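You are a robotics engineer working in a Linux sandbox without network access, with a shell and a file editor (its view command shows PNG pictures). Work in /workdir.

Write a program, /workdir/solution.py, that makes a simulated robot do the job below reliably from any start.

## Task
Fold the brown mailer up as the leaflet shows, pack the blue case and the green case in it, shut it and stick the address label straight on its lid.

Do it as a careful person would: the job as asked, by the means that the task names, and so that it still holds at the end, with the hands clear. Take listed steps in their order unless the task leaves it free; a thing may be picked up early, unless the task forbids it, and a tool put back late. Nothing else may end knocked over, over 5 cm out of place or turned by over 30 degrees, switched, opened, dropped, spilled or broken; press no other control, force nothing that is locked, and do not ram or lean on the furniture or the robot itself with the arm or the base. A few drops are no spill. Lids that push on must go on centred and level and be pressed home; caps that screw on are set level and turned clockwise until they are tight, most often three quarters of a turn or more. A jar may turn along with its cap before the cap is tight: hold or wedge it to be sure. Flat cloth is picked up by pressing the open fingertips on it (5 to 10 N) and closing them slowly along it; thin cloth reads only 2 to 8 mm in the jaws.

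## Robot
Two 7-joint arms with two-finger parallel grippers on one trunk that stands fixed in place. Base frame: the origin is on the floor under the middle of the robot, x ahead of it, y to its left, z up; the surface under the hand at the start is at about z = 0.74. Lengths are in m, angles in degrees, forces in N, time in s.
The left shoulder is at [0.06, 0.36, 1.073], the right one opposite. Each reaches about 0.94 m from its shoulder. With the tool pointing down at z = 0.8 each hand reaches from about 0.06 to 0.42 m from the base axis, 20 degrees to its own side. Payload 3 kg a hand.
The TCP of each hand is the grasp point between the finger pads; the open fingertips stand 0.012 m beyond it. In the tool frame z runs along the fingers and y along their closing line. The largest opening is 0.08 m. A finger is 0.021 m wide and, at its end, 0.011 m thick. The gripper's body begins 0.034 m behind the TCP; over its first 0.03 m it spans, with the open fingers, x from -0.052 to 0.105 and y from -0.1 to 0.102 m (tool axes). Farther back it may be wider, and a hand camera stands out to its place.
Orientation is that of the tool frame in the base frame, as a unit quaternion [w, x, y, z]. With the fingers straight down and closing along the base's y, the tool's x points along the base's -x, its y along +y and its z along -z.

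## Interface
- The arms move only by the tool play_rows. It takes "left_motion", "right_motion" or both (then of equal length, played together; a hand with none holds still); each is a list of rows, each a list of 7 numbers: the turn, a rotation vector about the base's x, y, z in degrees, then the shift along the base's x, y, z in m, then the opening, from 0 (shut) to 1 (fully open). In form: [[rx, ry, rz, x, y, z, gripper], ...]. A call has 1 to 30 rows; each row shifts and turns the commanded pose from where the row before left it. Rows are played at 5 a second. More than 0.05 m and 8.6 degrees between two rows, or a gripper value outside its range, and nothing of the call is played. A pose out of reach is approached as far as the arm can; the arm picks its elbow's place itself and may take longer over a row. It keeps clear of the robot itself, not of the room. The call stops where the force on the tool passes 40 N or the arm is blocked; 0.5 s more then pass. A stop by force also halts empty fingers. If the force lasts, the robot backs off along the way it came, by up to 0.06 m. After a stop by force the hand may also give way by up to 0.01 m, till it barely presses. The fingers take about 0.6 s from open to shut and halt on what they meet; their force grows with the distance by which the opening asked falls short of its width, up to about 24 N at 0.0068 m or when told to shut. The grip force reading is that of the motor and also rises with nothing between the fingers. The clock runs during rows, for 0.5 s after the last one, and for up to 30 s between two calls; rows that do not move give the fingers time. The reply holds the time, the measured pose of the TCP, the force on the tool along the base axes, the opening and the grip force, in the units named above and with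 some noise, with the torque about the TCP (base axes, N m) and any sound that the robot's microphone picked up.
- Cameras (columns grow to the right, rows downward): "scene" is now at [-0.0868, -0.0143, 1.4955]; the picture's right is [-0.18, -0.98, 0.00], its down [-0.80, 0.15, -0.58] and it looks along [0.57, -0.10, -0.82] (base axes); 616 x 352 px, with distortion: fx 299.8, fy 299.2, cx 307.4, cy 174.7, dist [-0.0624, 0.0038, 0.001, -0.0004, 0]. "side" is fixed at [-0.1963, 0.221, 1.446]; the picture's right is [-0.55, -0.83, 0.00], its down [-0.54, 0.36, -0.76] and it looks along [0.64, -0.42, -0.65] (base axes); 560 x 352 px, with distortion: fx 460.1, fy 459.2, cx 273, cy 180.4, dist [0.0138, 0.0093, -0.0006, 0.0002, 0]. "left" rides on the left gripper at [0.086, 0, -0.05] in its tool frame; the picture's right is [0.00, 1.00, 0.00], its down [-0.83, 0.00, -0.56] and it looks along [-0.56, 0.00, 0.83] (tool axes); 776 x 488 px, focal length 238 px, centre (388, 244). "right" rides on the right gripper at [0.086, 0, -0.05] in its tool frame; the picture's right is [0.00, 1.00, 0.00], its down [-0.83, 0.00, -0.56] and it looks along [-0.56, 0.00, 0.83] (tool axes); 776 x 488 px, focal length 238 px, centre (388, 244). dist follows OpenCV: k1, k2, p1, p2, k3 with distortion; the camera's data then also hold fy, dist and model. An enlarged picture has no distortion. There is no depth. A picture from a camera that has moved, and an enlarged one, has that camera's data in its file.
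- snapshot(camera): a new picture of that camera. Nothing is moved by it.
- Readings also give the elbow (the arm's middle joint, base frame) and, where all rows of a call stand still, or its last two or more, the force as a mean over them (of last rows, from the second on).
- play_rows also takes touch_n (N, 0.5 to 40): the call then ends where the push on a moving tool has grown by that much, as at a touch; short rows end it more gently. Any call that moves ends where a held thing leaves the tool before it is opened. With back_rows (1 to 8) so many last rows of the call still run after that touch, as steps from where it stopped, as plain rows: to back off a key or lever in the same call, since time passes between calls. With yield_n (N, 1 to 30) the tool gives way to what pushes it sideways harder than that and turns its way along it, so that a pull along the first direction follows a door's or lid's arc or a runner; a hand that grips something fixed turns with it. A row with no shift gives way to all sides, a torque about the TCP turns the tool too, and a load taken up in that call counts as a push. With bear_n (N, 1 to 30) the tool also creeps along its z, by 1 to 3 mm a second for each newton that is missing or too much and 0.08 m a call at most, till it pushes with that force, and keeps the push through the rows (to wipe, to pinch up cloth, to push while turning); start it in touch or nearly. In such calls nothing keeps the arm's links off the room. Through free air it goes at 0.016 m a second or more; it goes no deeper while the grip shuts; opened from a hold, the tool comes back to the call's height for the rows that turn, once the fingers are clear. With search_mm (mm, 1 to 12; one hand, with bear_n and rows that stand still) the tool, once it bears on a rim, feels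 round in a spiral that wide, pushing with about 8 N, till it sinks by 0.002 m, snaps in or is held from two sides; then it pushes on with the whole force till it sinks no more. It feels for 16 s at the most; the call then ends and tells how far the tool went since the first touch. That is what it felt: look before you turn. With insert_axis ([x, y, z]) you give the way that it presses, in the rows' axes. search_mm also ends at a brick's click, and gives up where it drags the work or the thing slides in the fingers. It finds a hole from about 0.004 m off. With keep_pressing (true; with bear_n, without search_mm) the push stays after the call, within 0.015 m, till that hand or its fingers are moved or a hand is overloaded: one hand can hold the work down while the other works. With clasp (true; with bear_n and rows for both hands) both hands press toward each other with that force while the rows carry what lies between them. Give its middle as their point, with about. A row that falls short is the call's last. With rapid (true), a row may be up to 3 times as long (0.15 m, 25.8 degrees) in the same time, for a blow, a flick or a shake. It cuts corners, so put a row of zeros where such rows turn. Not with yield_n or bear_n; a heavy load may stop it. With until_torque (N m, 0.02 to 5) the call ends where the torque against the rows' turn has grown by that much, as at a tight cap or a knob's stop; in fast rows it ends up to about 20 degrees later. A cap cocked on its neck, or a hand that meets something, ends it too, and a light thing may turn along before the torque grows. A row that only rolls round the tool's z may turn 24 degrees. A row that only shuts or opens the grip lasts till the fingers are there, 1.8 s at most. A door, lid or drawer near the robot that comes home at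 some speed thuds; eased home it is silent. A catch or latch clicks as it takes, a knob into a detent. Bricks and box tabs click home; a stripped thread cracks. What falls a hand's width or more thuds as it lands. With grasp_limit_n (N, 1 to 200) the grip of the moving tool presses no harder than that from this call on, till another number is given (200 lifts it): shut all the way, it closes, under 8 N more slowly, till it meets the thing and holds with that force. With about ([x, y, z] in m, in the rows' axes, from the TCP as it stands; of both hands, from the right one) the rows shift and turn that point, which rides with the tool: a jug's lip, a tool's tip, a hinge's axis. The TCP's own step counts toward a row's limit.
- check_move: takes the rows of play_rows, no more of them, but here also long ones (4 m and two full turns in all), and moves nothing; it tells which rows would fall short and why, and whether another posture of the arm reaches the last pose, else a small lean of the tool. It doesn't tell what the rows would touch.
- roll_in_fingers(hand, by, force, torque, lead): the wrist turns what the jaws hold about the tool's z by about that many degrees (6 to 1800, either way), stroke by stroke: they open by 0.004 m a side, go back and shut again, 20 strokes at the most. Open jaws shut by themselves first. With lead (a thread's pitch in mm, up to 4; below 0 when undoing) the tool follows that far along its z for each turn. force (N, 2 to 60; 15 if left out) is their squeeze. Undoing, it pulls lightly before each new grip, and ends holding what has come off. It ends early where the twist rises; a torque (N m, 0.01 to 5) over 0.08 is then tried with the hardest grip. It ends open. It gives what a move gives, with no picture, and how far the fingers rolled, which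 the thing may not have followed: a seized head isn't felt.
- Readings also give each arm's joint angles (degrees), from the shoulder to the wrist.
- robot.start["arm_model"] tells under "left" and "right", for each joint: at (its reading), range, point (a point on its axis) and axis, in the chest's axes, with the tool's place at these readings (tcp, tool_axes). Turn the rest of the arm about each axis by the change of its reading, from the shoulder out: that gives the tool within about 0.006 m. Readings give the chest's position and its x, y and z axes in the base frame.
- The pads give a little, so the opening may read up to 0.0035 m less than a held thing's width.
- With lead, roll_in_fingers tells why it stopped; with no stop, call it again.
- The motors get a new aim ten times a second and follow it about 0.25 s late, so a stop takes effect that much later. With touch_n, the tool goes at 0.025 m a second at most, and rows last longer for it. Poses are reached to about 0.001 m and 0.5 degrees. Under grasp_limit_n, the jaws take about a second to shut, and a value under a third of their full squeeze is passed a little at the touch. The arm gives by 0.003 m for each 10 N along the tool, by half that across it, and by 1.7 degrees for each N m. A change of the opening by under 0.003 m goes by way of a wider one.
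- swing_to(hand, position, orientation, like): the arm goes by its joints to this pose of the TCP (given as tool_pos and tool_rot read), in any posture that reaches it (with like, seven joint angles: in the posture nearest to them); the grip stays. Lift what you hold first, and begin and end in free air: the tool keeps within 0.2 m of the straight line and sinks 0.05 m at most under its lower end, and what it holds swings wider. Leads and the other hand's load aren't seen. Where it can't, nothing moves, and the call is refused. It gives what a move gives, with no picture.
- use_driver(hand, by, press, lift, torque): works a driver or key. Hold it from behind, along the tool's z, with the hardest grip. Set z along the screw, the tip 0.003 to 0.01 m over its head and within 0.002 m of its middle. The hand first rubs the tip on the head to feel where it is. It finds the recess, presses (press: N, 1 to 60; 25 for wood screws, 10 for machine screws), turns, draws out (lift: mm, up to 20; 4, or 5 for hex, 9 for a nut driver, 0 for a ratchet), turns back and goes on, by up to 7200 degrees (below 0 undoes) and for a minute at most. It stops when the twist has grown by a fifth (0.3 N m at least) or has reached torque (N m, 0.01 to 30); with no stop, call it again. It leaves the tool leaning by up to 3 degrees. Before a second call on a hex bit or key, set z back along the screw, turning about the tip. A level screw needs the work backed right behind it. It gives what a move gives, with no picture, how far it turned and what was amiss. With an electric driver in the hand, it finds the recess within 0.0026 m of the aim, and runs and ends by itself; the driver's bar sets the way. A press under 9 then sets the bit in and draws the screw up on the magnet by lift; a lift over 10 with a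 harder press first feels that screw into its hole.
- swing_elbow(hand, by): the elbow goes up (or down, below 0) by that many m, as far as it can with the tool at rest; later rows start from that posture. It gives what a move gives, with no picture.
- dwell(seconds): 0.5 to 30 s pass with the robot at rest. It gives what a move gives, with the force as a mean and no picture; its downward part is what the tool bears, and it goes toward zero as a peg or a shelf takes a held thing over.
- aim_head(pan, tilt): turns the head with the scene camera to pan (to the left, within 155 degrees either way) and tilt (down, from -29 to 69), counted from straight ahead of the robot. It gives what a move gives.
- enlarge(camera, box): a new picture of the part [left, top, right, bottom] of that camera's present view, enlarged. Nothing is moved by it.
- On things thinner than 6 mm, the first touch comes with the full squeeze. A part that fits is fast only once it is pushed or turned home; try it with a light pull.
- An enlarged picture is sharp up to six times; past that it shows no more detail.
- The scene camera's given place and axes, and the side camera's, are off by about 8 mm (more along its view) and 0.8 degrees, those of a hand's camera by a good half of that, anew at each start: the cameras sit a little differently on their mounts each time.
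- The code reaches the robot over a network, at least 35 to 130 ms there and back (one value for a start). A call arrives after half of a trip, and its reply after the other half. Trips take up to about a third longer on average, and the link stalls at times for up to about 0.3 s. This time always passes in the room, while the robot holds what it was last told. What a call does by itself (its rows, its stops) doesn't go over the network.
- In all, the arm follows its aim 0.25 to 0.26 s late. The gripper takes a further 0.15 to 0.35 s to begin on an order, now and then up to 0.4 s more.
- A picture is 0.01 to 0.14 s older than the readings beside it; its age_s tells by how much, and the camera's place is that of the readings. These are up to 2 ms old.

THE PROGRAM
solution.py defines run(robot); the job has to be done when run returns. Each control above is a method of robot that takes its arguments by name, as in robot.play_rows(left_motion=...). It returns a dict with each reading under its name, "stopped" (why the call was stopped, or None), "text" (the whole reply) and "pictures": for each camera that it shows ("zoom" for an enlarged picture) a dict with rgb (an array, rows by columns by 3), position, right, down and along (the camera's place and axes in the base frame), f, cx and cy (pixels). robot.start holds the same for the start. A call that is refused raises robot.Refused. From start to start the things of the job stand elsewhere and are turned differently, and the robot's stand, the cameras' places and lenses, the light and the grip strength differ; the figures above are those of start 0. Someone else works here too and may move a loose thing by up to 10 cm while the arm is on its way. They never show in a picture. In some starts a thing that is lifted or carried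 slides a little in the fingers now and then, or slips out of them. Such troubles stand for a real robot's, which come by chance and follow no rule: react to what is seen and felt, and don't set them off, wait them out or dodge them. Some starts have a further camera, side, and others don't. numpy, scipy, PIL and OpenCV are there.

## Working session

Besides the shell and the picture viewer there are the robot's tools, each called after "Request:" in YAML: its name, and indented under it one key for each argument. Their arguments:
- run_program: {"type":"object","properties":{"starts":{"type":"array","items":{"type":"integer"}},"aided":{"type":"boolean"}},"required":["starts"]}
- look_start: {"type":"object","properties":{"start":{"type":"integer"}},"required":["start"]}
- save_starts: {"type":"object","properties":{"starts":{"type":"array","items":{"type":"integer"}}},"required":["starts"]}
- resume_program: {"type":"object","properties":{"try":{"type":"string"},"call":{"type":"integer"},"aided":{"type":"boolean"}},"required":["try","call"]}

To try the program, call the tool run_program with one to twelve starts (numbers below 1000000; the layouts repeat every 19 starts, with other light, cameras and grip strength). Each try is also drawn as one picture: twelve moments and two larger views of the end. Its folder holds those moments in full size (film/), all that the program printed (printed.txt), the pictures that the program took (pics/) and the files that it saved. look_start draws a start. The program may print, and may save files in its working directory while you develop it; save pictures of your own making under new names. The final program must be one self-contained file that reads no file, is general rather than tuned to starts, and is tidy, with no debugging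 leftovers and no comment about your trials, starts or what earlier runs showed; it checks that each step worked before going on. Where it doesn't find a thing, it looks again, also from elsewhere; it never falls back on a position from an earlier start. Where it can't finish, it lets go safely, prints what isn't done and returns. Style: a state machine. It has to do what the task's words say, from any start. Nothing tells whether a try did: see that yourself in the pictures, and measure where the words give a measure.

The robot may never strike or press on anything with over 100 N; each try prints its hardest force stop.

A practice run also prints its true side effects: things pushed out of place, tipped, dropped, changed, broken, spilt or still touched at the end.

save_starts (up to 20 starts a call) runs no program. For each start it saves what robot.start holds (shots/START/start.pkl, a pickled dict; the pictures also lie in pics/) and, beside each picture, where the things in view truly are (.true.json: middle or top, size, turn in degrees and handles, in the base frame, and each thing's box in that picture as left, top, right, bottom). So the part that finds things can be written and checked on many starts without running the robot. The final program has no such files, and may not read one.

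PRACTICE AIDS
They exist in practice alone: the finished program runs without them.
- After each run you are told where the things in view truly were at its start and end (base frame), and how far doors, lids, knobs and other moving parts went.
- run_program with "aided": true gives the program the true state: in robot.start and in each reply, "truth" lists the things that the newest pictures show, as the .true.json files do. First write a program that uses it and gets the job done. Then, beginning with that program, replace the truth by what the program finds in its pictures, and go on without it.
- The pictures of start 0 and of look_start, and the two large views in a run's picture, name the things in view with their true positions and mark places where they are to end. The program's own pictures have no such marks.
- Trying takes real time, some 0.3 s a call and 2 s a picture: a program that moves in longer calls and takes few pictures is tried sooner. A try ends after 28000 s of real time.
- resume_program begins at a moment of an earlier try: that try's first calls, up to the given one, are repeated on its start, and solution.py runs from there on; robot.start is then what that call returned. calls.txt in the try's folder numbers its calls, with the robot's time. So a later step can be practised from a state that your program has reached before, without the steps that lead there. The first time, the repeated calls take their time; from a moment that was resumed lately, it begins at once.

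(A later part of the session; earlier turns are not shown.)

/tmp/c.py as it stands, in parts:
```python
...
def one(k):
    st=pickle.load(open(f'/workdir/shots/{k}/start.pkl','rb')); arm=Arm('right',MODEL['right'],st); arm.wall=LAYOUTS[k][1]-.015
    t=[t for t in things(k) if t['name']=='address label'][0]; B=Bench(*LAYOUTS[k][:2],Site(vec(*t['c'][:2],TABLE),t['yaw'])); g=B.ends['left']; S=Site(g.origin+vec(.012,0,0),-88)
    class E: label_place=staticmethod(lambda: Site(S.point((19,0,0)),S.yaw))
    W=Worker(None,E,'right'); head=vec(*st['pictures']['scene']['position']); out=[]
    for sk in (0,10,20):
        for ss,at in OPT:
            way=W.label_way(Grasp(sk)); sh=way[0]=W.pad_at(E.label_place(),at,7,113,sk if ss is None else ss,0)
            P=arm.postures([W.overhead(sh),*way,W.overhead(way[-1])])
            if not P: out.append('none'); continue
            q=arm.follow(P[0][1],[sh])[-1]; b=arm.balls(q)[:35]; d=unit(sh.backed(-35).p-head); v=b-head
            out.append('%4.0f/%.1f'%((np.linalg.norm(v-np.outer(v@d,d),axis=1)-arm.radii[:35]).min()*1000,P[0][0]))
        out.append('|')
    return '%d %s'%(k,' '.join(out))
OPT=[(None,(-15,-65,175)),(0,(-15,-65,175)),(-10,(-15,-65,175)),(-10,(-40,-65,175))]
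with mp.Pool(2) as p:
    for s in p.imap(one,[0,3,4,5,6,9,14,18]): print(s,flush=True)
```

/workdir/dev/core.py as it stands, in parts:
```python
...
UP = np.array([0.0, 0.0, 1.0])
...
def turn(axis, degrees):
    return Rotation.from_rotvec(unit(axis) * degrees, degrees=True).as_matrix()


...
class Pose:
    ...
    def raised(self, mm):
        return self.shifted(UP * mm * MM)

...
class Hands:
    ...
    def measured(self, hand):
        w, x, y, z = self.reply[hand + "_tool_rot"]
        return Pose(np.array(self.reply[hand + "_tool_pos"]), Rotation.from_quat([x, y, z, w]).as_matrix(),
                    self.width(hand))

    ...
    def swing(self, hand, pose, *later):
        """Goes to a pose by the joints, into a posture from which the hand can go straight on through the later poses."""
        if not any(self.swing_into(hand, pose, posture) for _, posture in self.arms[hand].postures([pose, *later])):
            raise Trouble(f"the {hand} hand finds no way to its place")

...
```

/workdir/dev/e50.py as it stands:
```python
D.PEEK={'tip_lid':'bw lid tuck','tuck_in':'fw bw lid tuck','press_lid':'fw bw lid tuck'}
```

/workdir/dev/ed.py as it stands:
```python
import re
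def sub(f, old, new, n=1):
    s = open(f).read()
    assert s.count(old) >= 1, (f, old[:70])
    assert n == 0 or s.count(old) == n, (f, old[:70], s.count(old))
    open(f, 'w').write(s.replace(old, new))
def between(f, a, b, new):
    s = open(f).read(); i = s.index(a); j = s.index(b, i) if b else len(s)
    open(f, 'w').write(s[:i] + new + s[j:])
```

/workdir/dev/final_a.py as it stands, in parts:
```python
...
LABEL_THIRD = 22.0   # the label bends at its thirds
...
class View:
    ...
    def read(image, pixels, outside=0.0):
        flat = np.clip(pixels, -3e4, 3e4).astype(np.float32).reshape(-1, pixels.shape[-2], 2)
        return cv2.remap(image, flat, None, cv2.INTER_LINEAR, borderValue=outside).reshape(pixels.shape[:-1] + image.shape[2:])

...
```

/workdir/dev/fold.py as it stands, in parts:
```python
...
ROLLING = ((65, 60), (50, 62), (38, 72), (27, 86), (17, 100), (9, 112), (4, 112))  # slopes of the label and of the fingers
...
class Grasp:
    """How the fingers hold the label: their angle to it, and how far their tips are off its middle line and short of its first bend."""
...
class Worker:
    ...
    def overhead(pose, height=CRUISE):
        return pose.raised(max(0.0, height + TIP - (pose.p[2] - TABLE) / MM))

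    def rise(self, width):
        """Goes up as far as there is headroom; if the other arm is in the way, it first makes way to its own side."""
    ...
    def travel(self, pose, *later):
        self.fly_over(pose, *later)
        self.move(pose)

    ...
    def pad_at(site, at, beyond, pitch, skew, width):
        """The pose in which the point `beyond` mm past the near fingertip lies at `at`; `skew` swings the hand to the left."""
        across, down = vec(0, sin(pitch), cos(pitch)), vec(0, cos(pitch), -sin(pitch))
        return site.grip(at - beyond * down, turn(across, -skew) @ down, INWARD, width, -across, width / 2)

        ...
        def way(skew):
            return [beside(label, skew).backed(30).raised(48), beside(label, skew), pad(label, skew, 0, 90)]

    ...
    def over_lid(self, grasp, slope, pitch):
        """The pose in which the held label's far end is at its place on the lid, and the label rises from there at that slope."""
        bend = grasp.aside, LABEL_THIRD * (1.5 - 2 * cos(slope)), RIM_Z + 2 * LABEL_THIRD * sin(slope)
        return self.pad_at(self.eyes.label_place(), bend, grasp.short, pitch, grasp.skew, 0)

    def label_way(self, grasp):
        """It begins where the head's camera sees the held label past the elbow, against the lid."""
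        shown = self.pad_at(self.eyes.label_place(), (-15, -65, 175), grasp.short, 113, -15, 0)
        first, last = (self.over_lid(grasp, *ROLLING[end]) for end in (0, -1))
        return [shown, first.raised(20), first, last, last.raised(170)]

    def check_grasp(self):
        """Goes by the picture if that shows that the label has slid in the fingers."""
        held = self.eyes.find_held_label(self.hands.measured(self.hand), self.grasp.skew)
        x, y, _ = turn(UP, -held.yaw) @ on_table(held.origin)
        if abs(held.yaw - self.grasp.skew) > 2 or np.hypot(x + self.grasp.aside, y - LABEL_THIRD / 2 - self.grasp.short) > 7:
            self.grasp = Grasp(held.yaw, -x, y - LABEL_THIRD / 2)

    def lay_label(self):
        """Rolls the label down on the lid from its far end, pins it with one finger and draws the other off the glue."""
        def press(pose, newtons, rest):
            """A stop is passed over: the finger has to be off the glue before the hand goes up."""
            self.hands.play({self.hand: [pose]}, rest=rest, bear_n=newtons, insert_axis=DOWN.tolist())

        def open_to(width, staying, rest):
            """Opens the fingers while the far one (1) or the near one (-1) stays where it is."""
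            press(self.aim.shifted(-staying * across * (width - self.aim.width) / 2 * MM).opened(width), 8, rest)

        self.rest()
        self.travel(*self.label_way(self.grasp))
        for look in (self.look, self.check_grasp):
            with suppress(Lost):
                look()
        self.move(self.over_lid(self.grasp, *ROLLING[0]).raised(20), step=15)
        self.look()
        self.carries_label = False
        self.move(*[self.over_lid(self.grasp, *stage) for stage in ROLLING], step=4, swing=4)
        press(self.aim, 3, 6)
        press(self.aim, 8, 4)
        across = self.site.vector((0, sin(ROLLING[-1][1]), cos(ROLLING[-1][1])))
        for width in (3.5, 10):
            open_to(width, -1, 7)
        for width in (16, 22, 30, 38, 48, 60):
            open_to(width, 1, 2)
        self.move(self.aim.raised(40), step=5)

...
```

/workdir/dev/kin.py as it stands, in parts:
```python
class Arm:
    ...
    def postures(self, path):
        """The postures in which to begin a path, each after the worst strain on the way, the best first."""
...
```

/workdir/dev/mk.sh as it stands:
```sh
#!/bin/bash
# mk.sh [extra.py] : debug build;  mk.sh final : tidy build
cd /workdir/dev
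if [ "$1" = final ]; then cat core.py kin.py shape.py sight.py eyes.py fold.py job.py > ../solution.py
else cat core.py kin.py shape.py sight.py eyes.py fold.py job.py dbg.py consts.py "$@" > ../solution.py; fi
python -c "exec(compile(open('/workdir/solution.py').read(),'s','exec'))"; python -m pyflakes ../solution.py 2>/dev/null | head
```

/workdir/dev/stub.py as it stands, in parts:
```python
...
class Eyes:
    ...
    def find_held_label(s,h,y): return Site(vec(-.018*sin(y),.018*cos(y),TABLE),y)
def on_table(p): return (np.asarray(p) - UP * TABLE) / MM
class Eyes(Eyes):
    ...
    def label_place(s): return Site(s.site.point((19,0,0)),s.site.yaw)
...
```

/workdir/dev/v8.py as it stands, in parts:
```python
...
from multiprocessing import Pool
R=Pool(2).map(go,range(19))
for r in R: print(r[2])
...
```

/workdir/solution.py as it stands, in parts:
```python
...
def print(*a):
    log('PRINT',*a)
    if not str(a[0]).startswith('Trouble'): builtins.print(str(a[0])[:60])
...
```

```bash
cd /workdir/dev; cat > /tmp/e.py <<'EOF'
from ed import *
between('fold.py',"    def label_way(self, grasp):","    def lay_label(self):",'''    def label_way(self, grasp):
        first, last = (self.over_lid(grasp, *ROLLING[end]) for end in (0, -1))
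        return [first.raised(70), first, last, last.raised(170)]

    def check_grasp(self):
        """Shows the held label to the head's camera, against the lid, and goes by the picture if it has slid in the fingers."""
        self.travel(self.pad_at(self.eyes.label_place(), (-15, -65, 175), self.grasp.short, 113, 0, 0))
        with suppress(Lost):
            held = self.eyes.find_held_label(self.hands.measured(self.hand), self.grasp.skew)
            x, y, _ = turn(UP, -held.yaw) @ on_table(held.origin)
            if abs(held.yaw - self.grasp.skew) > 2 or np.hypot(x + self.grasp.aside, y - LABEL_THIRD / 2 - self.grasp.short) > 7:
                self.grasp = Grasp(held.yaw, -x, y - LABEL_THIRD / 2)
        self.rise(0)

''')
sub('fold.py',"""        self.travel(*self.label_way(self.grasp))
        for look in (self.look, self.check_grasp):
            with suppress(Lost):
                look()
""","""        self.check_grasp()
        self.hands.swing(self.hand, *self.label_way(self.grasp))
        with suppress(Lost):
            self.look()
""")
EOF
PYTHONPATH=$PYTHONPATH:. python /tmp/e.py; python - <<'EOF'
s=open('/tmp/c.py').read()
s=s.replace("for sk in (0,10,20):","for sk in (0,):").replace("P=arm.postures([W.overhead(sh),*way,W.overhead(way[-1])])","P=arm.postures([W.overhead(sh),sh,W.overhead(sh)])")
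s=s.replace("out.append('%4.0f/%.1f'%((np.linalg.norm(v-np.outer(v@d,d),axis=1)-arm.radii[:35]).min()*1000,P[0][0]))","out.append('%4.0f/%.1f %s'%((np.linalg.norm(v-np.outer(v@d,d),axis=1)-arm.radii[:35]).min()*1000,P[0][0],np.degrees(q).round().astype(int)))")
s=s.replace("OPT=[(None,(-15,-65,175)),(0,(-15,-65,175)),(-10,(-15,-65,175)),(-10,(-40,-65,175))]","OPT=[(0,(-15,-65,175)),(-10,(-15,-65,175))]").replace("[0,3,4,5,6,9,14,18]","range(19)")
open('/tmp/c.py','w').write(s)
EOF
PYTHONPATH=$PYTHONPATH:. python /tmp/c.py
```

```text
0   46/0.5 [106  25 -78 129  35  73  94]  122/0.5 [ 14   4  15 135  21  59 105] |
1  112/1.2 [ 78  14 -44 124  23  68 108]  121/0.8 [ 69  10 -37 129  30  63 103] |
2  105/1.2 [ 87  16 -53 125  26  68 106]  119/0.9 [ 43   7 -10 130  25  60 107] |
3  107/1.3 [ 85  15 -50 125  25  68 107]  118/0.9 [ 44   8 -10 130  25  60 107] |
4   64/0.7 [102  26 -70 124  37  74  99]  122/0.9 [ 42   7  -9 130  25  60 107] |
5   38/0.5 [107  25 -78 130  35  73  94]  122/0.5 [ 14   3  15 135  21  59 105] |
6   74/0.6 [ 64  27 -38 107  26  75 103]  113/0.4 [ 52  21 -26 112  30  69 101] |
7   44/0.5 [106  25 -77 129  35  73  94]  119/0.5 [ 14   4  14 135  21  59 105] |
8  116/1.1 [ 76  11 -46 128  20  67 106]   82/0.5 [ 98  18 -72 131  38  68  92] |
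9   -7/0.5 [111  37 -88 133  42  79  82]  125/0.2 [  7   0  16 139  20  60 100] |
10  108/1.2 [ 81  16 -47 124  25  68 107]  120/0.8 [ 74  11 -41 128  31  63 103] |
11  103/1.1 [ 78  17 -45 122  25  69 107]  121/0.8 [ 53  10 -21 127  27  62 105] |
12  113/1.3 [ 71  14 -37 124  22  67 109]  119/0.9 [ 57  10 -24 128  28  61 105] |
13   98/0.7 [ 71  15 -43 123  21  69 103]  122/0.5 [ 64  12 -39 127  28  65  98] |
14   38/0.5 [107  25 -78 130  35  73  94]  122/0.5 [ 14   3  15 135  21  59 105] |
15   -6/0.5 [111  35 -88 133  41  78  83]  124/0.2 [  7   0  17 139  20  60 100] |
16  112/1.2 [ 76  15 -42 123  24  68 108]  121/0.8 [ 67  11 -35 127  30  63 103] |
17  107/1.1 [ 77  15 -44 123  24  68 107]  122/0.8 [ 62  10 -30 128  28  62 104] |
18   98/1.2 [ 84  16 -50 124  26  68 106]  120/0.9 [ 68  10 -36 129  29  62 104] |
```

```bash
cd /workdir/dev; sed -i 's/(-15, -65, 175), self.grasp.short, 113, 0, 0))/(-15, -65, 175), self.grasp.short, 113, -10, 0))/' fold.py; grep -n "113, -10" fold.py; time FROM=PEEL DYAW=2 DXY=.012,0 python stub.py "range(19)" | sed 's/[A-Z]* l [a-z_]* pin.l7 [0-9]*;*//g'; ./mk.sh e50.py
```

```text
660:        self.travel(self.pad_at(self.eyes.label_place(), (-15, -65, 175), self.grasp.short, 113, -10, 0))
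0 t145 looks 4 ok  PEEL r rest bigswing 139; LABEL r lay_label dip252>187 -1
1 t142 looks 4 ok  LABEL r lay_label dip252>188 151
2 t142 looks 4 ok  LABEL r lay_label dip252>188 121
3 t142 looks 4 ok  PEEL r swing_low wall -3; PEEL r take_label wall -5; LABEL r lay_label dip252>187 70
4 t142 looks 4 ok  LABEL r lay_label dip252>187 67
5 t145 looks 4 ok  PEEL r swing_low bigswing 136; PEEL r swing_low q4 170; PEEL r take_label q4 167; PEEL r rest bigswing 150; LABEL r lay_label dip252>187 0
6 t142 looks 4 ok  PEEL r rest dip182>282 162; LABEL r lay_label dip252>187 166
7 t142 looks 4 ok  LABEL r lay_label dip252>188 55
8 t142 looks 4 ok  
9 t142 looks 4 ok  LABEL r lay_label dip252>188 63
10 t142 looks 4 ok  LABEL r lay_label dip252>188 155
11 t142 looks 4 ok  LABEL r lay_label dip252>187 92
12 t142 looks 4 ok  LABEL r lay_label dip252>187 58
13 t142 looks 4 ok  LABEL r lay_label dip252>187 164
14 t142 looks 4 ok  SEAT r rise wall -3; SEAT r rest wall -3; LABEL r lay_label dip252>187 111
15 t142 looks 4 ok  LABEL r lay_label dip252>188 63
16 t142 looks 4 ok  LABEL r lay_label dip252>187 113
17 t142 looks 4 ok  LABEL r lay_label dip252>188 145
18 t142 looks 4 ok  LABEL r lay_label dip252>187 80
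real	2m9.204s
user	3m18.662s
sys	0m0.245s
```

```bash
cd /workdir/dev; cat > /tmp/e.py <<'EOF'
from ed import *
between('fold.py',"    def label_way(self, grasp):","    def lay_label(self):",'''    def label_way(self, grasp):
        """It begins where the head's camera sees the held label against the lid."""
        shown = self.pad_at(self.eyes.label_place(), (-15, -65, 175), grasp.short, 113, max(0, grasp.skew - 10), 0)
        first, last = (self.over_lid(grasp, *ROLLING[end]) for end in (0, -1))
        return [shown, first.raised(20), first, last, last.raised(170)]

    def check_grasp(self):
        """Goes by the picture if that shows that the label has slid in the fingers."""
        held = self.eyes.find_held_label(self.hands.measured(self.hand), self.grasp.skew)
        x, y, _ = turn(UP, -held.yaw) @ on_table(held.origin)
        if abs(held.yaw - self.grasp.skew) > 2 or np.hypot(x + self.grasp.aside, y - LABEL_THIRD / 2 - self.grasp.short) > 7:
            self.grasp = Grasp(held.yaw, -x, y - LABEL_THIRD / 2)

''')
sub('fold.py',"""        self.check_grasp()
        self.hands.swing(self.hand, *self.label_way(self.grasp))
        with suppress(Lost):
            self.look()
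""","""        self.travel(*self.label_way(self.grasp))
        for look in (self.look, self.check_grasp):
            with suppress(Lost):
                look()
""")
EOF
PYTHONPATH=$PYTHONPATH:. python /tmp/e.py; for y in 2 -2; do FROM=PEEL DYAW=$y DXY=.012,0 python stub.py "range(19)" | sed 's/[A-Z]* l [a-z_]* pin.l7 [0-9]*;*//g' | grep -v -E "ok *$"; done; ./mk.sh e50.py
```

```text
0 t141 looks 4 ok  PEEL r rest bigswing 139
3 t139 looks 4 ok  PEEL r swing_low wall -3; PEEL r take_label wall -5
5 t141 looks 4 ok  PEEL r swing_low bigswing 136; PEEL r swing_low q4 170; PEEL r take_label q4 167; PEEL r rest bigswing 150
6 t139 looks 4 ok  PEEL r rest dip182>282 162
9 t139 looks 4 ok  LABEL r lay_label bigswing 141
14 t139 looks 4 ok  SEAT r rise wall -3; SEAT r rest wall -3
15 t139 looks 4 ok  LABEL r lay_label bigswing 141
0 t141 looks 4 ok  PEEL r rest bigswing 139
3 t139 looks 4 ok  PEEL r swing_low wall -3; PEEL r take_label wall -5
6 t139 looks 4 ok  PEEL r rest dip182>282 162
9 t139 looks 4 ok  LABEL r lay_label bigswing 144
14 t139 looks 4 ok  SEAT r rise wall -3; SEAT r rest wall -3
15 t139 looks 4 ok  LABEL r lay_label bigswing 144
```

```bash
cd /workdir/dev; ./mk.sh final; cp ../solution.py final_b.py; mkdir -p old85; cp core.py kin.py shape.py sight.py eyes.py fold.py job.py old85/; python - <<'EOF'
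import re,ast
s=open('/workdir/solution.py').read(); t=ast.parse(s)
names={n.name for n in ast.walk(t) if isinstance(n,(ast.FunctionDef,ast.ClassDef))}|{x.id for n in ast.walk(t) if isinstance(n,ast.Assign) for g in n.targets for x in ast.walk(g) if isinstance(x,ast.Name)}
print([n for n in names if len(re.findall(r'\b'+n+r'\b',s))<2])
print(len(s.splitlines()),max(map(len,s.splitlines())))
EOF
grep -n -E "print\(|open\(|pickle|truth|start [0-9]|trial" ../solution.py
```

```text
[]
2126 185
863:        def support(trial):
864:            solids = self.MAILER.solids(self.state(site, {**angles, **trial}))
865:            changes = [abs(angle - self.angles[name]) for name, angle in trial.items()]
1834:                print(f"Trouble {state.value}: {trouble}")
1839:        print("Not done: " + "; ".join(left_over) if left_over else "The mailer is folded, packed, shut and labelled.")
```

Request:
run_program:
  starts: [148,149,150,151,152,153,154,155,156,157,158,159]

```text
start 148: the program ran to its end; ended at 1117 s after 854 calls; force stops 1, the hardest at 40 N; side effects: none; picture: runs/085_start148/film.png
truly, at the start (base frame, m): brown mailer middle [0.49, -0.317, 0.742], turned 85.0 degrees; case middle [0.452, 0.128, 0.748], turned 87.0 degrees; brown mailer inside top [0.486, -0.316, 0.743], turned 85.0 degrees; case middle [0.404, -0.038, 0.748], turned 136.0 degrees; address label middle [0.603, -0.527, 0.815], turned -79.0 degrees; brown mailer left inner wall middle [0.475, -0.492, 0.742], turned to -0.0 degrees (shut 90.0, open 0.0); brown mailer left wall top middle [0.478, -0.461, 0.742], turned to -0.0 degrees (shut 90.0, open 0.0); brown mailer left back ear middle [0.409, -0.41, 0.742], turned to 0.0 degrees (shut 90.0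, open 0.0); brown mailer left outer wall middle [0.48, -0.429, 0.742], turned to -0.0 degrees (shut 90.0, open 0.0); brown mailer left lid wing middle [0.335, -0.397, 0.742], turned to -0.0 degrees (shut 90.0, open 0.0); brown mailer left front ear middle [0.554, -0.422, 0.742], turned to -0.0 degrees (shut 90.0, open 0.0); brown mailer right inner wall middle [0.504, -0.141, 0.742], turned to -0.0 degrees (shut 90.0, open 0.0); label feeder middle [0.652, -0.517, 0.777], turned -79.0 degrees; brown mailer right wall top middle [0.502, -0.172, 0.742], turned to -0.0 degrees (shut 90.0, open 0.0); brown mailer back wall middle [0.415, -0.311, 0.742], turned to -0.1 degrees (shut 90.0, open 0.0); brown mailer lid middle [0.343, -0.305, 0.742], turned to -0.1 degrees (shut 90.0, open 0.0)
truly, at the end (base frame, m): brown mailer middle [0.478, -0.148, 0.741], turned -89.0 degrees; case middle [0.479, -0.147, 0.751], turned 91.0 degrees; brown mailer inside top [0.482, -0.147, 0.743], turned -89.0 degrees; case middle [0.48, -0.146, 0.767], turned 91.0 degrees; address label middle [0.477, -0.167, 0.799], turned -88.0 degrees; guide pin middle [0.44, 0.265, 0.792], turned -90.0 degrees; guide pin middle [0.39, 0.265, 0.792], turned -90.0 degrees; brown mailer right wall top middle [0.48, -0.228, 0.799], turned to 91.5 degrees (shut 90.0, open 0.0); brown mailer right front ear middle [0.452, -0.228, 0.771], turned to 89.3 degrees (shut 90.0, open 0.0); brown mailer right outer wall middle [0.48, -0.231, 0.771], turned to 89.5 degrees (shut 90.0, open 0.0); brown mailer right lid wing middle [0.483, -0.218, 0.776], turned to 94.5 degrees (shut 90.0, open 0.0); pin block middle [0.415, 0.265, 0.752], turned -90.0 degrees; brown mailer right inner wall middle [0.48, -0.224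, 0.771], turned to 87.8 degrees (shut 90.0, open 0.0); brown mailer right back ear middle [0.506, -0.227, 0.769], turned to 89.4 degrees (shut 90.0, open 0.0); nest tray middle [0.415, 0.44, 0.757], turned -90.0 degrees; small black plate middle [0.555, 0.355, 0.76], turned -90.0 degrees
truly, parts that move: brown mailer left inner wall turns from 90 (shut) to 0 (open) degrees: -0 at the start, -0 to -0 on the way, -0 at the end; brown mailer left wall top turns from 90 (shut) to 0 (open) degrees: -0 at the start, -0 to -0 on the way, -0 at the end; brown mailer left back ear turns from 90 (shut) to 0 (open) degrees: 0 at the start, 0 to 0 on the way, 0 at the end; brown mailer left outer wall turns from 90 (shut) to 0 (open) degrees: -0 at the start, -0 to -0 on the way, -0 at the end; brown mailer left lid wing turns from 90 (shut) to 0 (open) degrees: -0 at the start, -0 to -0 on the way, -0 at the end; brown mailer left front ear turns from 90 (shut) to 0 (open) degrees: -0 at the start, -0 to -0 on the way, -0 at the end; brown mailer right inner wall turns from 90 (shut) to 0 (open) degrees: -0 at the start, -0 to -0 on the way, -0 at the end; brown mailer right wall top turns from 90 (shut) to 0 (open) degrees: -0 at the start, -0 to -0 on the way, -0 at the end
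Trouble packing the cases: the blue case has been moved
The mailer is folded, packed, shut and labelled.

start 149: the program ran to its end; ended at 1095 s after 839 calls; force stops 0; side effects: none; picture: runs/085_start149/film.png
truly, at the start (base frame, m): brown mailer middle [0.612, -0.153, 0.742], turned -59.0 degrees; case middle [0.623, 0.162, 0.748], turned -140.0 degrees; brown mailer inside top [0.615, -0.151, 0.743], turned -59.0 degrees; case middle [0.512, 0.279, 0.748], turned 19.0 degrees; address label middle [0.496, -0.402, 0.815], turned -59.0 degrees; label feeder middle [0.539, -0.377, 0.777], turned -59.0 degrees; brown mailer left lid wing middle [0.689, 0.003, 0.742], turned to -0.0 degrees (shut 90.0, open 0.0); guide pin middle [0.54, 0.365, 0.792], turned -90.0 degrees; brown mailer left back ear middle [0.622, -0.03, 0.742], turned to 0.0 degrees (shut 90.0, open 0.0); brown mailer left inner wall middle [0.52, -0.002, 0.742], turned to -0.0 degrees (shut 90.0, open 0.0); guide pin middle [0.49, 0.365, 0.792], turned -90.0 degrees; brown mailer left wall top middle [0.536, -0.029, 0.742], turned to -0.0 degrees (shut 90.0, open 0.0); small black plate middle [0.655, 0.375, 0.76], turned -90.0 degrees; brown mailer left outer wall middle [0.553, -0.057, 0.742], turned to -0.0 degrees (shut 90.0, open 0.0); pin block middle [0.515, 0.365, 0.752], turned -90.0 degrees; brown mailer right front ear middle [0.601, -0.276, 0.742], turned to -0.0 degrees (shut 90.0, open 0.0)
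truly, at the end (base frame, m): brown mailer middle [0.5, -0.04, 0.741], turned -89.0 degrees; case middle [0.501, -0.04, 0.751], turned -89.0 degrees; brown mailer inside top [0.504, -0.04, 0.743], turned -89.0 degrees; case middle [0.501, -0.039, 0.767], turned 91.0 degrees; address label middle [0.499, -0.059, 0.799], turned -89.0 degrees; guide pin middle [0.49, 0.365, 0.792], turned -89.0 degrees; guide pin middle [0.54, 0.365, 0.792], turned -90.0 degrees; label feeder middle [0.539, -0.377, 0.777], turned -59.0 degrees; pin block middle [0.515, 0.365, 0.752], turned -90.0 degrees; brown mailer right wall top middle [0.502, -0.12, 0.799], turned to 91.6 degrees (shut 90.0, open 0.0); brown mailer right front ear middle [0.473, -0.121, 0.771], turned to 89.3 degrees (shut 90.0, open 0.0); brown mailer right outer wall middle [0.502, -0.124, 0.771], turned to 89.5 degrees (shut 90.0, open 0.0); brown mailer right inner wall middle [0.502, -0.116, 0.771], turned to 87.7 degrees (shut 90.0, open 0.0); brown mailer right lid wing middle [0.503, -0.111, 0.776], turned to 93.9 degrees (shut 90.0, open 0.0); nest tray middle [0.515, 0.54, 0.757], turned -90.0 degrees; small black plate middle [0.655, 0.375, 0.76], turned -90.0 degrees
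truly, parts that move: brown mailer left lid wing turns from 90 (shut) to 0 (open) degrees: -0 at the start, -0 to -0 on the way, -0 at the end; brown mailer left back ear turns from 90 (shut) to 0 (open) degrees: 0 at the start, 0 to 0 on the way, 0 at the end; brown mailer left inner wall turns from 90 (shut) to 0 (open) degrees: -0 at the start, -0 to -0 on the way, -0 at the end; brown mailer left wall top turns from 90 (shut) to 0 (open) degrees: -0 at the start, -0 to -0 on the way, -0 at the end; brown mailer left outer wall turns from 90 (shut) to 0 (open) degrees: -0 at the start, -0 to -0 on the way, -0 at the end; brown mailer right front ear turns from 90 (shut) to 0 (open) degrees: -0 at the start, -0 to -0 on the way, -0 at the end; brown mailer front wall turns from 90 (shut) to 0 (open) degrees: -0 at the start, -0 to -0 on the way, -0 at the end; brown mailer left front ear turns from 90 (shut) to 0 (open) degrees: -0 at the start, -0 to -0 on the way, -0 at the end
Trouble raising the right side: the side flap did not stay up
The mailer is folded, packed, shut and labelled.

start 150: the program ran to its end; ended at 1098 s after 815 calls; force stops 0; side effects: none; picture: runs/085_start150/film.png
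truly, at the start (base frame, m): brown mailer middle [0.595, -0.063, 0.742], turned 46.0 degrees; case middle [0.544, 0.209, 0.748], turned 46.0 degrees; brown mailer inside top [0.592, -0.061, 0.743], turned 46.0 degrees; case middle [0.714, 0.157, 0.748], turned -170.0 degrees; address label middle [0.515, -0.418, 0.815], turned -84.0 degrees; label feeder middle [0.565, -0.413, 0.777], turned -84.0 degrees; brown mailer left front ear middle [0.578, -0.186, 0.742], turned to -0.0 degrees (shut 90.0, open 0.0); brown mailer front wall middle [0.648, -0.115, 0.742], turned to -0.0 degrees (shut 90.0, open 0.0); brown mailer left wall top middle [0.494, -0.167, 0.742], turned to -0.0 degrees (shut 90.0, open 0.0); brown mailer left outer wall middle [0.516, -0.144, 0.742], turned to -0.0 degrees (shut 90.0, open 0.0); brown mailer left inner wall middle [0.472, -0.19, 0.742], turned to -0.0 degrees (shut 90.0, open 0.0); guide pin middle [0.49, 0.365, 0.792], turned -90.0 degrees; guide pin middle [0.54, 0.365, 0.792], turned -90.0 degrees; brown mailer right lid wing middle [0.554, 0.106, 0.742], turned to -0.0 degrees (shut 90.0, open 0.0); brown mailer tuck flap middle [0.439, 0.087, 0.742], turned to 0.0 degrees (shut 90.0, open 0.0); brown mailer right front ear middle [0.716, -0.043, 0.742], turned to -0.0 degrees (shut 90.0, open 0.0)
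truly, at the end (base frame, m): brown mailer middle [0.504, -0.056, 0.741], turned -86.0 degrees; case middle [0.503, -0.056, 0.751], turned 94.0 degrees; brown mailer inside top [0.508, -0.056, 0.743], turned -86.0 degrees; case middle [0.505, -0.055, 0.767], turned -87.0 degrees; address label middle [0.501, -0.075, 0.799], turned -87.0 degrees; guide pin middle [0.49, 0.365, 0.792], turned -90.0 degrees; guide pin middle [0.54, 0.365, 0.792], turned -90.0 degrees; pin block middle [0.515, 0.365, 0.752], turned -90.0 degrees; label feeder middle [0.565, -0.413, 0.777], turned -84.0 degrees; brown mailer right wall top middle [0.51, -0.136, 0.799], turned to 91.2 degrees (shut 90.0, open 0.0); brown mailer right front ear middle [0.481, -0.138, 0.771], turned to 89.3 degrees (shut 90.0, open 0.0); brown mailer right outer wall middle [0.51, -0.139, 0.771], turned to 89.5 degrees (shut 90.0, open 0.0); brown mailer right inner wall middle [0.51, -0.132, 0.771], turned to 88.1 degrees (shut 90.0, open 0.0); brown mailer right lid wing middle [0.511, -0.124, 0.777], turned to 101.3 degrees (shut 90.0, open 0.0); brown mailer right back ear middle [0.535, -0.134, 0.768], turned to 89.4 degrees (shut 90.0, open 0.0); small black plate middle [0.655, 0.375, 0.76], turned -90.0 degrees
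truly, parts that move: brown mailer left front ear turns from 90 (shut) to 0 (open) degrees: -0 at the start, -0 to -0 on the way, -0 at the end; brown mailer front wall turns from 90 (shut) to 0 (open) degrees: -0 at the start, -0 to -0 on the way, -0 at the end; brown mailer left wall top turns from 90 (shut) to 0 (open) degrees: -0 at the start, -0 to -0 on the way, -0 at the end; brown mailer left outer wall turns from 90 (shut) to 0 (open) degrees: -0 at the start, -0 to -0 on the way, 0 at the end; brown mailer left inner wall turns from 90 (shut) to 0 (open) degrees: -0 at the start, -0 to -0 on the way, -0 at the end; brown mailer right lid wing turns from 90 (shut) to 0 (open) degrees: -0 at the start, -0 to -0 on the way, -0 at the end; brown mailer tuck flap turns from 90 (shut) to 0 (open) degrees: 0 at the start, 0 to 0 on the way, 0 at the end; brown mailer right front ear turns from 90 (shut) to 0 (open) degrees: -0 at the start, -0 to -0 on the way, -0 at the end
The mailer is folded, packed, shut and labelled.

start 151: the program ran to its end; ended at 1033 s after 793 calls; force stops 0; side effects: none; picture: runs/085_start151/film.png
truly, at the start (base frame, m): brown mailer middle [0.506, -0.101, 0.742], turned -84.0 degrees; case middle [0.502, 0.146, 0.748], turned 5.0 degrees; brown mailer inside top [0.51, -0.1, 0.743], turned -84.0 degrees; case middle [0.658, 0.142, 0.748], turned 80.0 degrees; address label middle [0.629, -0.439, 0.815], turned -58.0 degrees; brown mailer left inner wall middle [0.488, 0.075, 0.742], turned to -0.0 degrees (shut 90.0, open 0.0); brown mailer left wall top middle [0.491, 0.043, 0.742], turned to -0.0 degrees (shut 90.0, open 0.0); brown mailer left back ear middle [0.568, 0.005, 0.742],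 turned to 0.0 degrees (shut 90.0, open 0.0); brown mailer right inner wall middle [0.523, -0.276, 0.742], turned to -0.0 degrees (shut 90.0, open 0.0); brown mailer left outer wall middle [0.494, 0.011, 0.742], turned to -0.0 degrees (shut 90.0, open 0.0); brown mailer right wall top middle [0.52, -0.245, 0.742], turned to -0.0 degrees (shut 90.0, open 0.0); brown mailer right outer wall middle [0.517, -0.213, 0.742], turned to -0.0 degrees (shut 90.0, open 0.0); brown mailer right front ear middle [0.443, -0.207, 0.742], turned to -0.0 degrees (shut 90.0, open 0.0); brown mailer left lid wing middle [0.642, 0.006, 0.742], turned to -0.0 degrees (shut 90.0, open 0.0); brown mailer right back ear middle [0.588, -0.193, 0.742], turned to -0.0 degrees (shut 90.0, open 0.0); brown mailer left front ear middle [0.423, -0.009, 0.742], turned to -0.0 degrees (shut 90.0, open 0.0)
truly, at the end (base frame, m): brown mailer middle [0.492, -0.051, 0.741], turned -91.0 degrees; case middle [0.493, -0.051, 0.751], turned 90.0 degrees; brown mailer inside top [0.496, -0.051, 0.743], turned -91.0 degrees; case middle [0.493, -0.049, 0.767], turned 90.0 degrees; address label middle [0.49, -0.07, 0.799], turned -91.0 degrees; guide pin middle [0.49, 0.365, 0.792], turned -90.0 degrees; guide pin middle [0.54, 0.365, 0.792], turned -90.0 degrees; pin block middle [0.515, 0.365, 0.752], turned -90.0 degrees; brown mailer right wall top middle [0.491, -0.131, 0.799], turned to 91.4 degrees (shut 90.0, open 0.0); brown mailer right front ear middle [0.462, -0.131, 0.771], turned to 89.3 degrees (shut 90.0, open 0.0); brown mailer right outer wall middle [0.491, -0.135, 0.771], turned to 89.5 degrees (shut 90.0, open 0.0); brown mailer right inner wall middle [0.491, -0.127, 0.771], turned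 to 87.9 degrees (shut 90.0, open 0.0); brown mailer right lid wing middle [0.493, -0.122, 0.776], turned to 94.0 degrees (shut 90.0, open 0.0); brown mailer right back ear middle [0.516, -0.132, 0.768], turned to 89.4 degrees (shut 90.0, open 0.0); nest tray middle [0.515, 0.54, 0.757], turned -90.0 degrees; small black plate middle [0.655, 0.375, 0.76], turned -90.0 degrees
truly, parts that move: brown mailer left inner wall turns from 90 (shut) to 0 (open) degrees: -0 at the start, -0 to -0 on the way, 0 at the end; brown mailer left wall top turns from 90 (shut) to 0 (open) degrees: -0 at the start, -0 to -0 on the way, -0 at the end; brown mailer left back ear turns from 90 (shut) to 0 (open) degrees: 0 at the start, 0 to 0 on the way, 0 at the end; brown mailer right inner wall turns from 90 (shut) to 0 (open) degrees: -0 at the start, -0 to -0 on the way, -0 at the end; brown mailer left outer wall turns from 90 (shut) to 0 (open) degrees: -0 at the start, -0 to -0 on the way, -0 at the end; brown mailer right wall top turns from 90 (shut) to 0 (open) degrees: -0 at the start, -0 to -0 on the way, -0 at the end; brown mailer right outer wall turns from 90 (shut) to 0 (open) degrees: -0 at the start, -0 to -0 on the way, -0 at the end; brown mailer right front ear turns from 90 (shut) to 0 (open) degrees: -0 at the start, -0 to -0 on the way, -0 at the end
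The mailer is folded, packed, shut and labelled.

start 152: the program ran to its end; ended at 1089 s after 844 calls; force stops 2, the hardest at 40 N; side effects: none; picture: runs/085_start152/film.png
truly, at the start (base frame, m): brown mailer middle [0.468, -0.281, 0.742], turned 6.0 degrees; case middle [0.357, 0.013, 0.748], turned -111.0 degrees; brown mailer inside top [0.467, -0.277, 0.743], turned 6.0 degrees; case middle [0.529, 0.172, 0.748], turned -144.0 degrees; address label middle [0.456, -0.49, 0.815], turned -77.0 degrees; label feeder middle [0.505, -0.479, 0.777], turned -77.0 degrees; brown mailer front wall middle [0.476, -0.355, 0.742], turned to -0.0 degrees (shut 90.0, open 0.0); brown mailer right front ear middle [0.575, -0.342, 0.742], turned to -0.0 degrees (shut 90.0, open 0.0); brown mailer left front ear middle [0.377, -0.365, 0.742], turned to -0.0 degrees (shut 90.0, open 0.0); brown mailer right outer wall middle [0.579, -0.269, 0.742], turned to -0.0 degrees (shut 90.0, open 0.0); brown mailer left outer wall middle [0.356, -0.294, 0.742], turned to -0.0 degrees (shut 90.0, open 0.0); brown mailer tuck flap middle [0.443, -0.066, 0.742], turned to 0.0 degrees (shut 90.0, open 0.0); brown mailer right wall top middle [0.612, -0.265, 0.742], turned to -0.0 degrees (shut 90.0, open 0.0); brown mailer left wall top middle [0.324, -0.297, 0.742], turned to -0.0 degrees (shut 90.0, open 0.0); brown mailer back wall middle [0.459, -0.207, 0.742], turned to -0.1 degrees (shut 90.0, open 0.0); brown mailer right inner wall middle [0.643, -0.261, 0.742], turned to -0.0 degrees (shut 90.0, open 0.0)
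truly, at the end (base frame, m): brown mailer middle [0.479, -0.092, 0.741], turned -86.0 degrees; case middle [0.482, -0.093, 0.751], turned -87.0 degrees; brown mailer inside top [0.483, -0.092, 0.743], turned -86.0 degrees; case middle [0.481, -0.095, 0.767], turned -87.0 degrees; address label middle [0.478, -0.111, 0.799], turned -86.0 degrees; guide pin middle [0.39, 0.315, 0.792], turned -90.0 degrees; guide pin middle [0.34, 0.315, 0.792], turned -90.0 degrees; small black plate middle [0.505, 0.325, 0.76], turned -90.0 degrees; pin block middle [0.365, 0.315, 0.752], turned -90.0 degrees; small black plate middle [0.505, 0.405, 0.76], turned -90.0 degrees; brown mailer right wall top middle [0.485, -0.172, 0.799], turned to 91.9 degrees (shut 90.0, open 0.0); ribbed rest middle [0.505, 0.365, 0.748], turned -90.0 degrees; label feeder middle [0.505, -0.479, 0.777], turned -77.0 degrees; brown mailer right front ear middle [0.456, -0.174, 0.771], turned to 89.3 degrees (shut 90.0, open 0.0); brown mailer right outer wall middle [0.485, -0.176, 0.771], turned to 89.5 degrees (shut 90.0, open 0.0); brown mailer right lid wing middle [0.486, -0.163, 0.776], turned to 93.7 degrees (shut 90.0, open 0.0)
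truly, parts that move: brown mailer front wall turns from 90 (shut) to 0 (open) degrees: -0 at the start, -0 to -0 on the way, -0 at the end; brown mailer right front ear turns from 90 (shut) to 0 (open) degrees: -0 at the start, -0 to -0 on the way, -0 at the end; brown mailer left front ear turns from 90 (shut) to 0 (open) degrees: -0 at the start, -0 to -0 on the way, 0 at the end; brown mailer right outer wall turns from 90 (shut) to 0 (open) degrees: -0 at the start, -0 to -0 on the way, -0 at the end; brown mailer left outer wall turns from 90 (shut) to 0 (open) degrees: -0 at the start, -0 to -0 on the way, -0 at the end; brown mailer tuck flap turns from 90 (shut) to 0 (open) degrees: 0 at the start, 0 to 0 on the way, 0 at the end; brown mailer right wall top turns from 90 (shut) to 0 (open) degrees: -0 at the start, -0 to -0 on the way, -0 at the end; brown mailer left wall top turns from 90 (shut) to 0 (open) degrees: -0 at the start, -0 to -0 on the way, -0 at the end
The mailer is folded, packed, shut and labelled.

start 153: the program ran to its end; ended at 1103 s after 842 calls; force stops 1, the hardest at 40 N; side effects: none; picture: runs/085_start153/film.png
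truly, at the start (base frame, m): brown mailer middle [0.569, -0.164, 0.742], turned 41.0 degrees; case middle [0.456, 0.173, 0.748], turned 89.0 degrees; brown mailer inside top [0.567, -0.161, 0.743], turned 41.0 degrees; case middle [0.718, 0.19, 0.748], turned 48.0 degrees; address label middle [0.675, -0.398, 0.815], turned -103.0 degrees; label feeder middle [0.724, -0.409, 0.777], turned -103.0 degrees; guide pin middle [0.54, 0.365, 0.792], turned -90.0 degrees; brown mailer left front ear middle [0.541, -0.284, 0.742], turned to -0.0 degrees (shut 90.0, open 0.0); brown mailer front wall middle [0.618, -0.22, 0.742], turned to -0.0 degrees (shut 90.0, open 0.0); small black plate middle [0.655, 0.375, 0.76], turned -90.0 degrees; guide pin middle [0.49, 0.365, 0.792], turned -90.0 degrees; brown mailer left outer wall middle [0.484, -0.238, 0.742], turned to -0.0 degrees (shut 90.0, open 0.0); brown mailer left wall top middle [0.459, -0.259, 0.742], turned to -0.0 degrees (shut 90.0, open 0.0); pin block middle [0.515, 0.365, 0.752], turned -90.0 degrees; brown mailer right front ear middle [0.692, -0.155, 0.742], turned to -0.0 degrees (shut 90.0, open 0.0); brown mailer left inner wall middle [0.436, -0.279, 0.742], turned to -0.0 degrees (shut 90.0, open 0.0)
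truly, at the end (base frame, m): brown mailer middle [0.473, -0.054, 0.741], turned -89.0 degrees; case middle [0.474, -0.052, 0.751], turned 92.0 degrees; brown mailer inside top [0.477, -0.054, 0.743], turned -89.0 degrees; case middle [0.477, -0.051, 0.767], turned 92.0 degrees; address label middle [0.47, -0.072, 0.799], turned -88.0 degrees; guide pin middle [0.49, 0.365, 0.792], turned -90.0 degrees; guide pin middle [0.54, 0.365, 0.792], turned -90.0 degrees; pin block middle [0.515, 0.365, 0.752], turned -90.0 degrees; brown mailer right wall top middle [0.475, -0.134, 0.799], turned to 91.7 degrees (shut 90.0, open 0.0); brown mailer right front ear middle [0.447, -0.135, 0.77], turned to 89.3 degrees (shut 90.0, open 0.0); brown mailer right outer wall middle [0.475, -0.137, 0.771], turned to 89.5 degrees (shut 90.0, open 0.0); brown mailer right lid wing middle [0.477, -0.125, 0.776], turned to 93.2 degrees (shut 90.0, open 0.0); brown mailer right inner wall middle [0.475, -0.13, 0.771], turned to 87.5 degrees (shut 90.0, open 0.0); brown mailer right back ear middle [0.5, -0.133, 0.768], turned to 89.4 degrees (shut 90.0, open 0.0); nest tray middle [0.515, 0.54, 0.757], turned -90.0 degrees; small black plate middle [0.655, 0.375, 0.76], turned -90.0 degrees
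truly, parts that move: brown mailer left front ear turns from 90 (shut) to 0 (open) degrees: -0 at the start, -0 to -0 on the way, -0 at the end; brown mailer front wall turns from 90 (shut) to 0 (open) degrees: -0 at the start, -0 to -0 on the way, -0 at the end; brown mailer left outer wall turns from 90 (shut) to 0 (open) degrees: -0 at the start, -0 to -0 on the way, -0 at the end; brown mailer left wall top turns from 90 (shut) to 0 (open) degrees: -0 at the start, -0 to -0 on the way, -0 at the end; brown mailer right front ear turns from 90 (shut) to 0 (open) degrees: -0 at the start, -0 to -0 on the way, 0 at the end; brown mailer left inner wall turns from 90 (shut) to 0 (open) degrees: -0 at the start, -0 to -0 on the way, -0 at the end; brown mailer left back ear turns from 90 (shut) to 0 (open) degrees: 0 at the start, 0 to 0 on the way, 0 at the end; brown mailer right inner wall turns from 90 (shut) to 0 (open) degrees: -0 at the start, -0 to -0 on the way, -0 at the end
Trouble peeling the label off: the label is not in sight
The mailer is folded, packed, shut and labelled.

start 154: the program ran to its end; ended at 1070 s after 817 calls; force stops 0; side effects: none; picture: runs/085_start154/film.png
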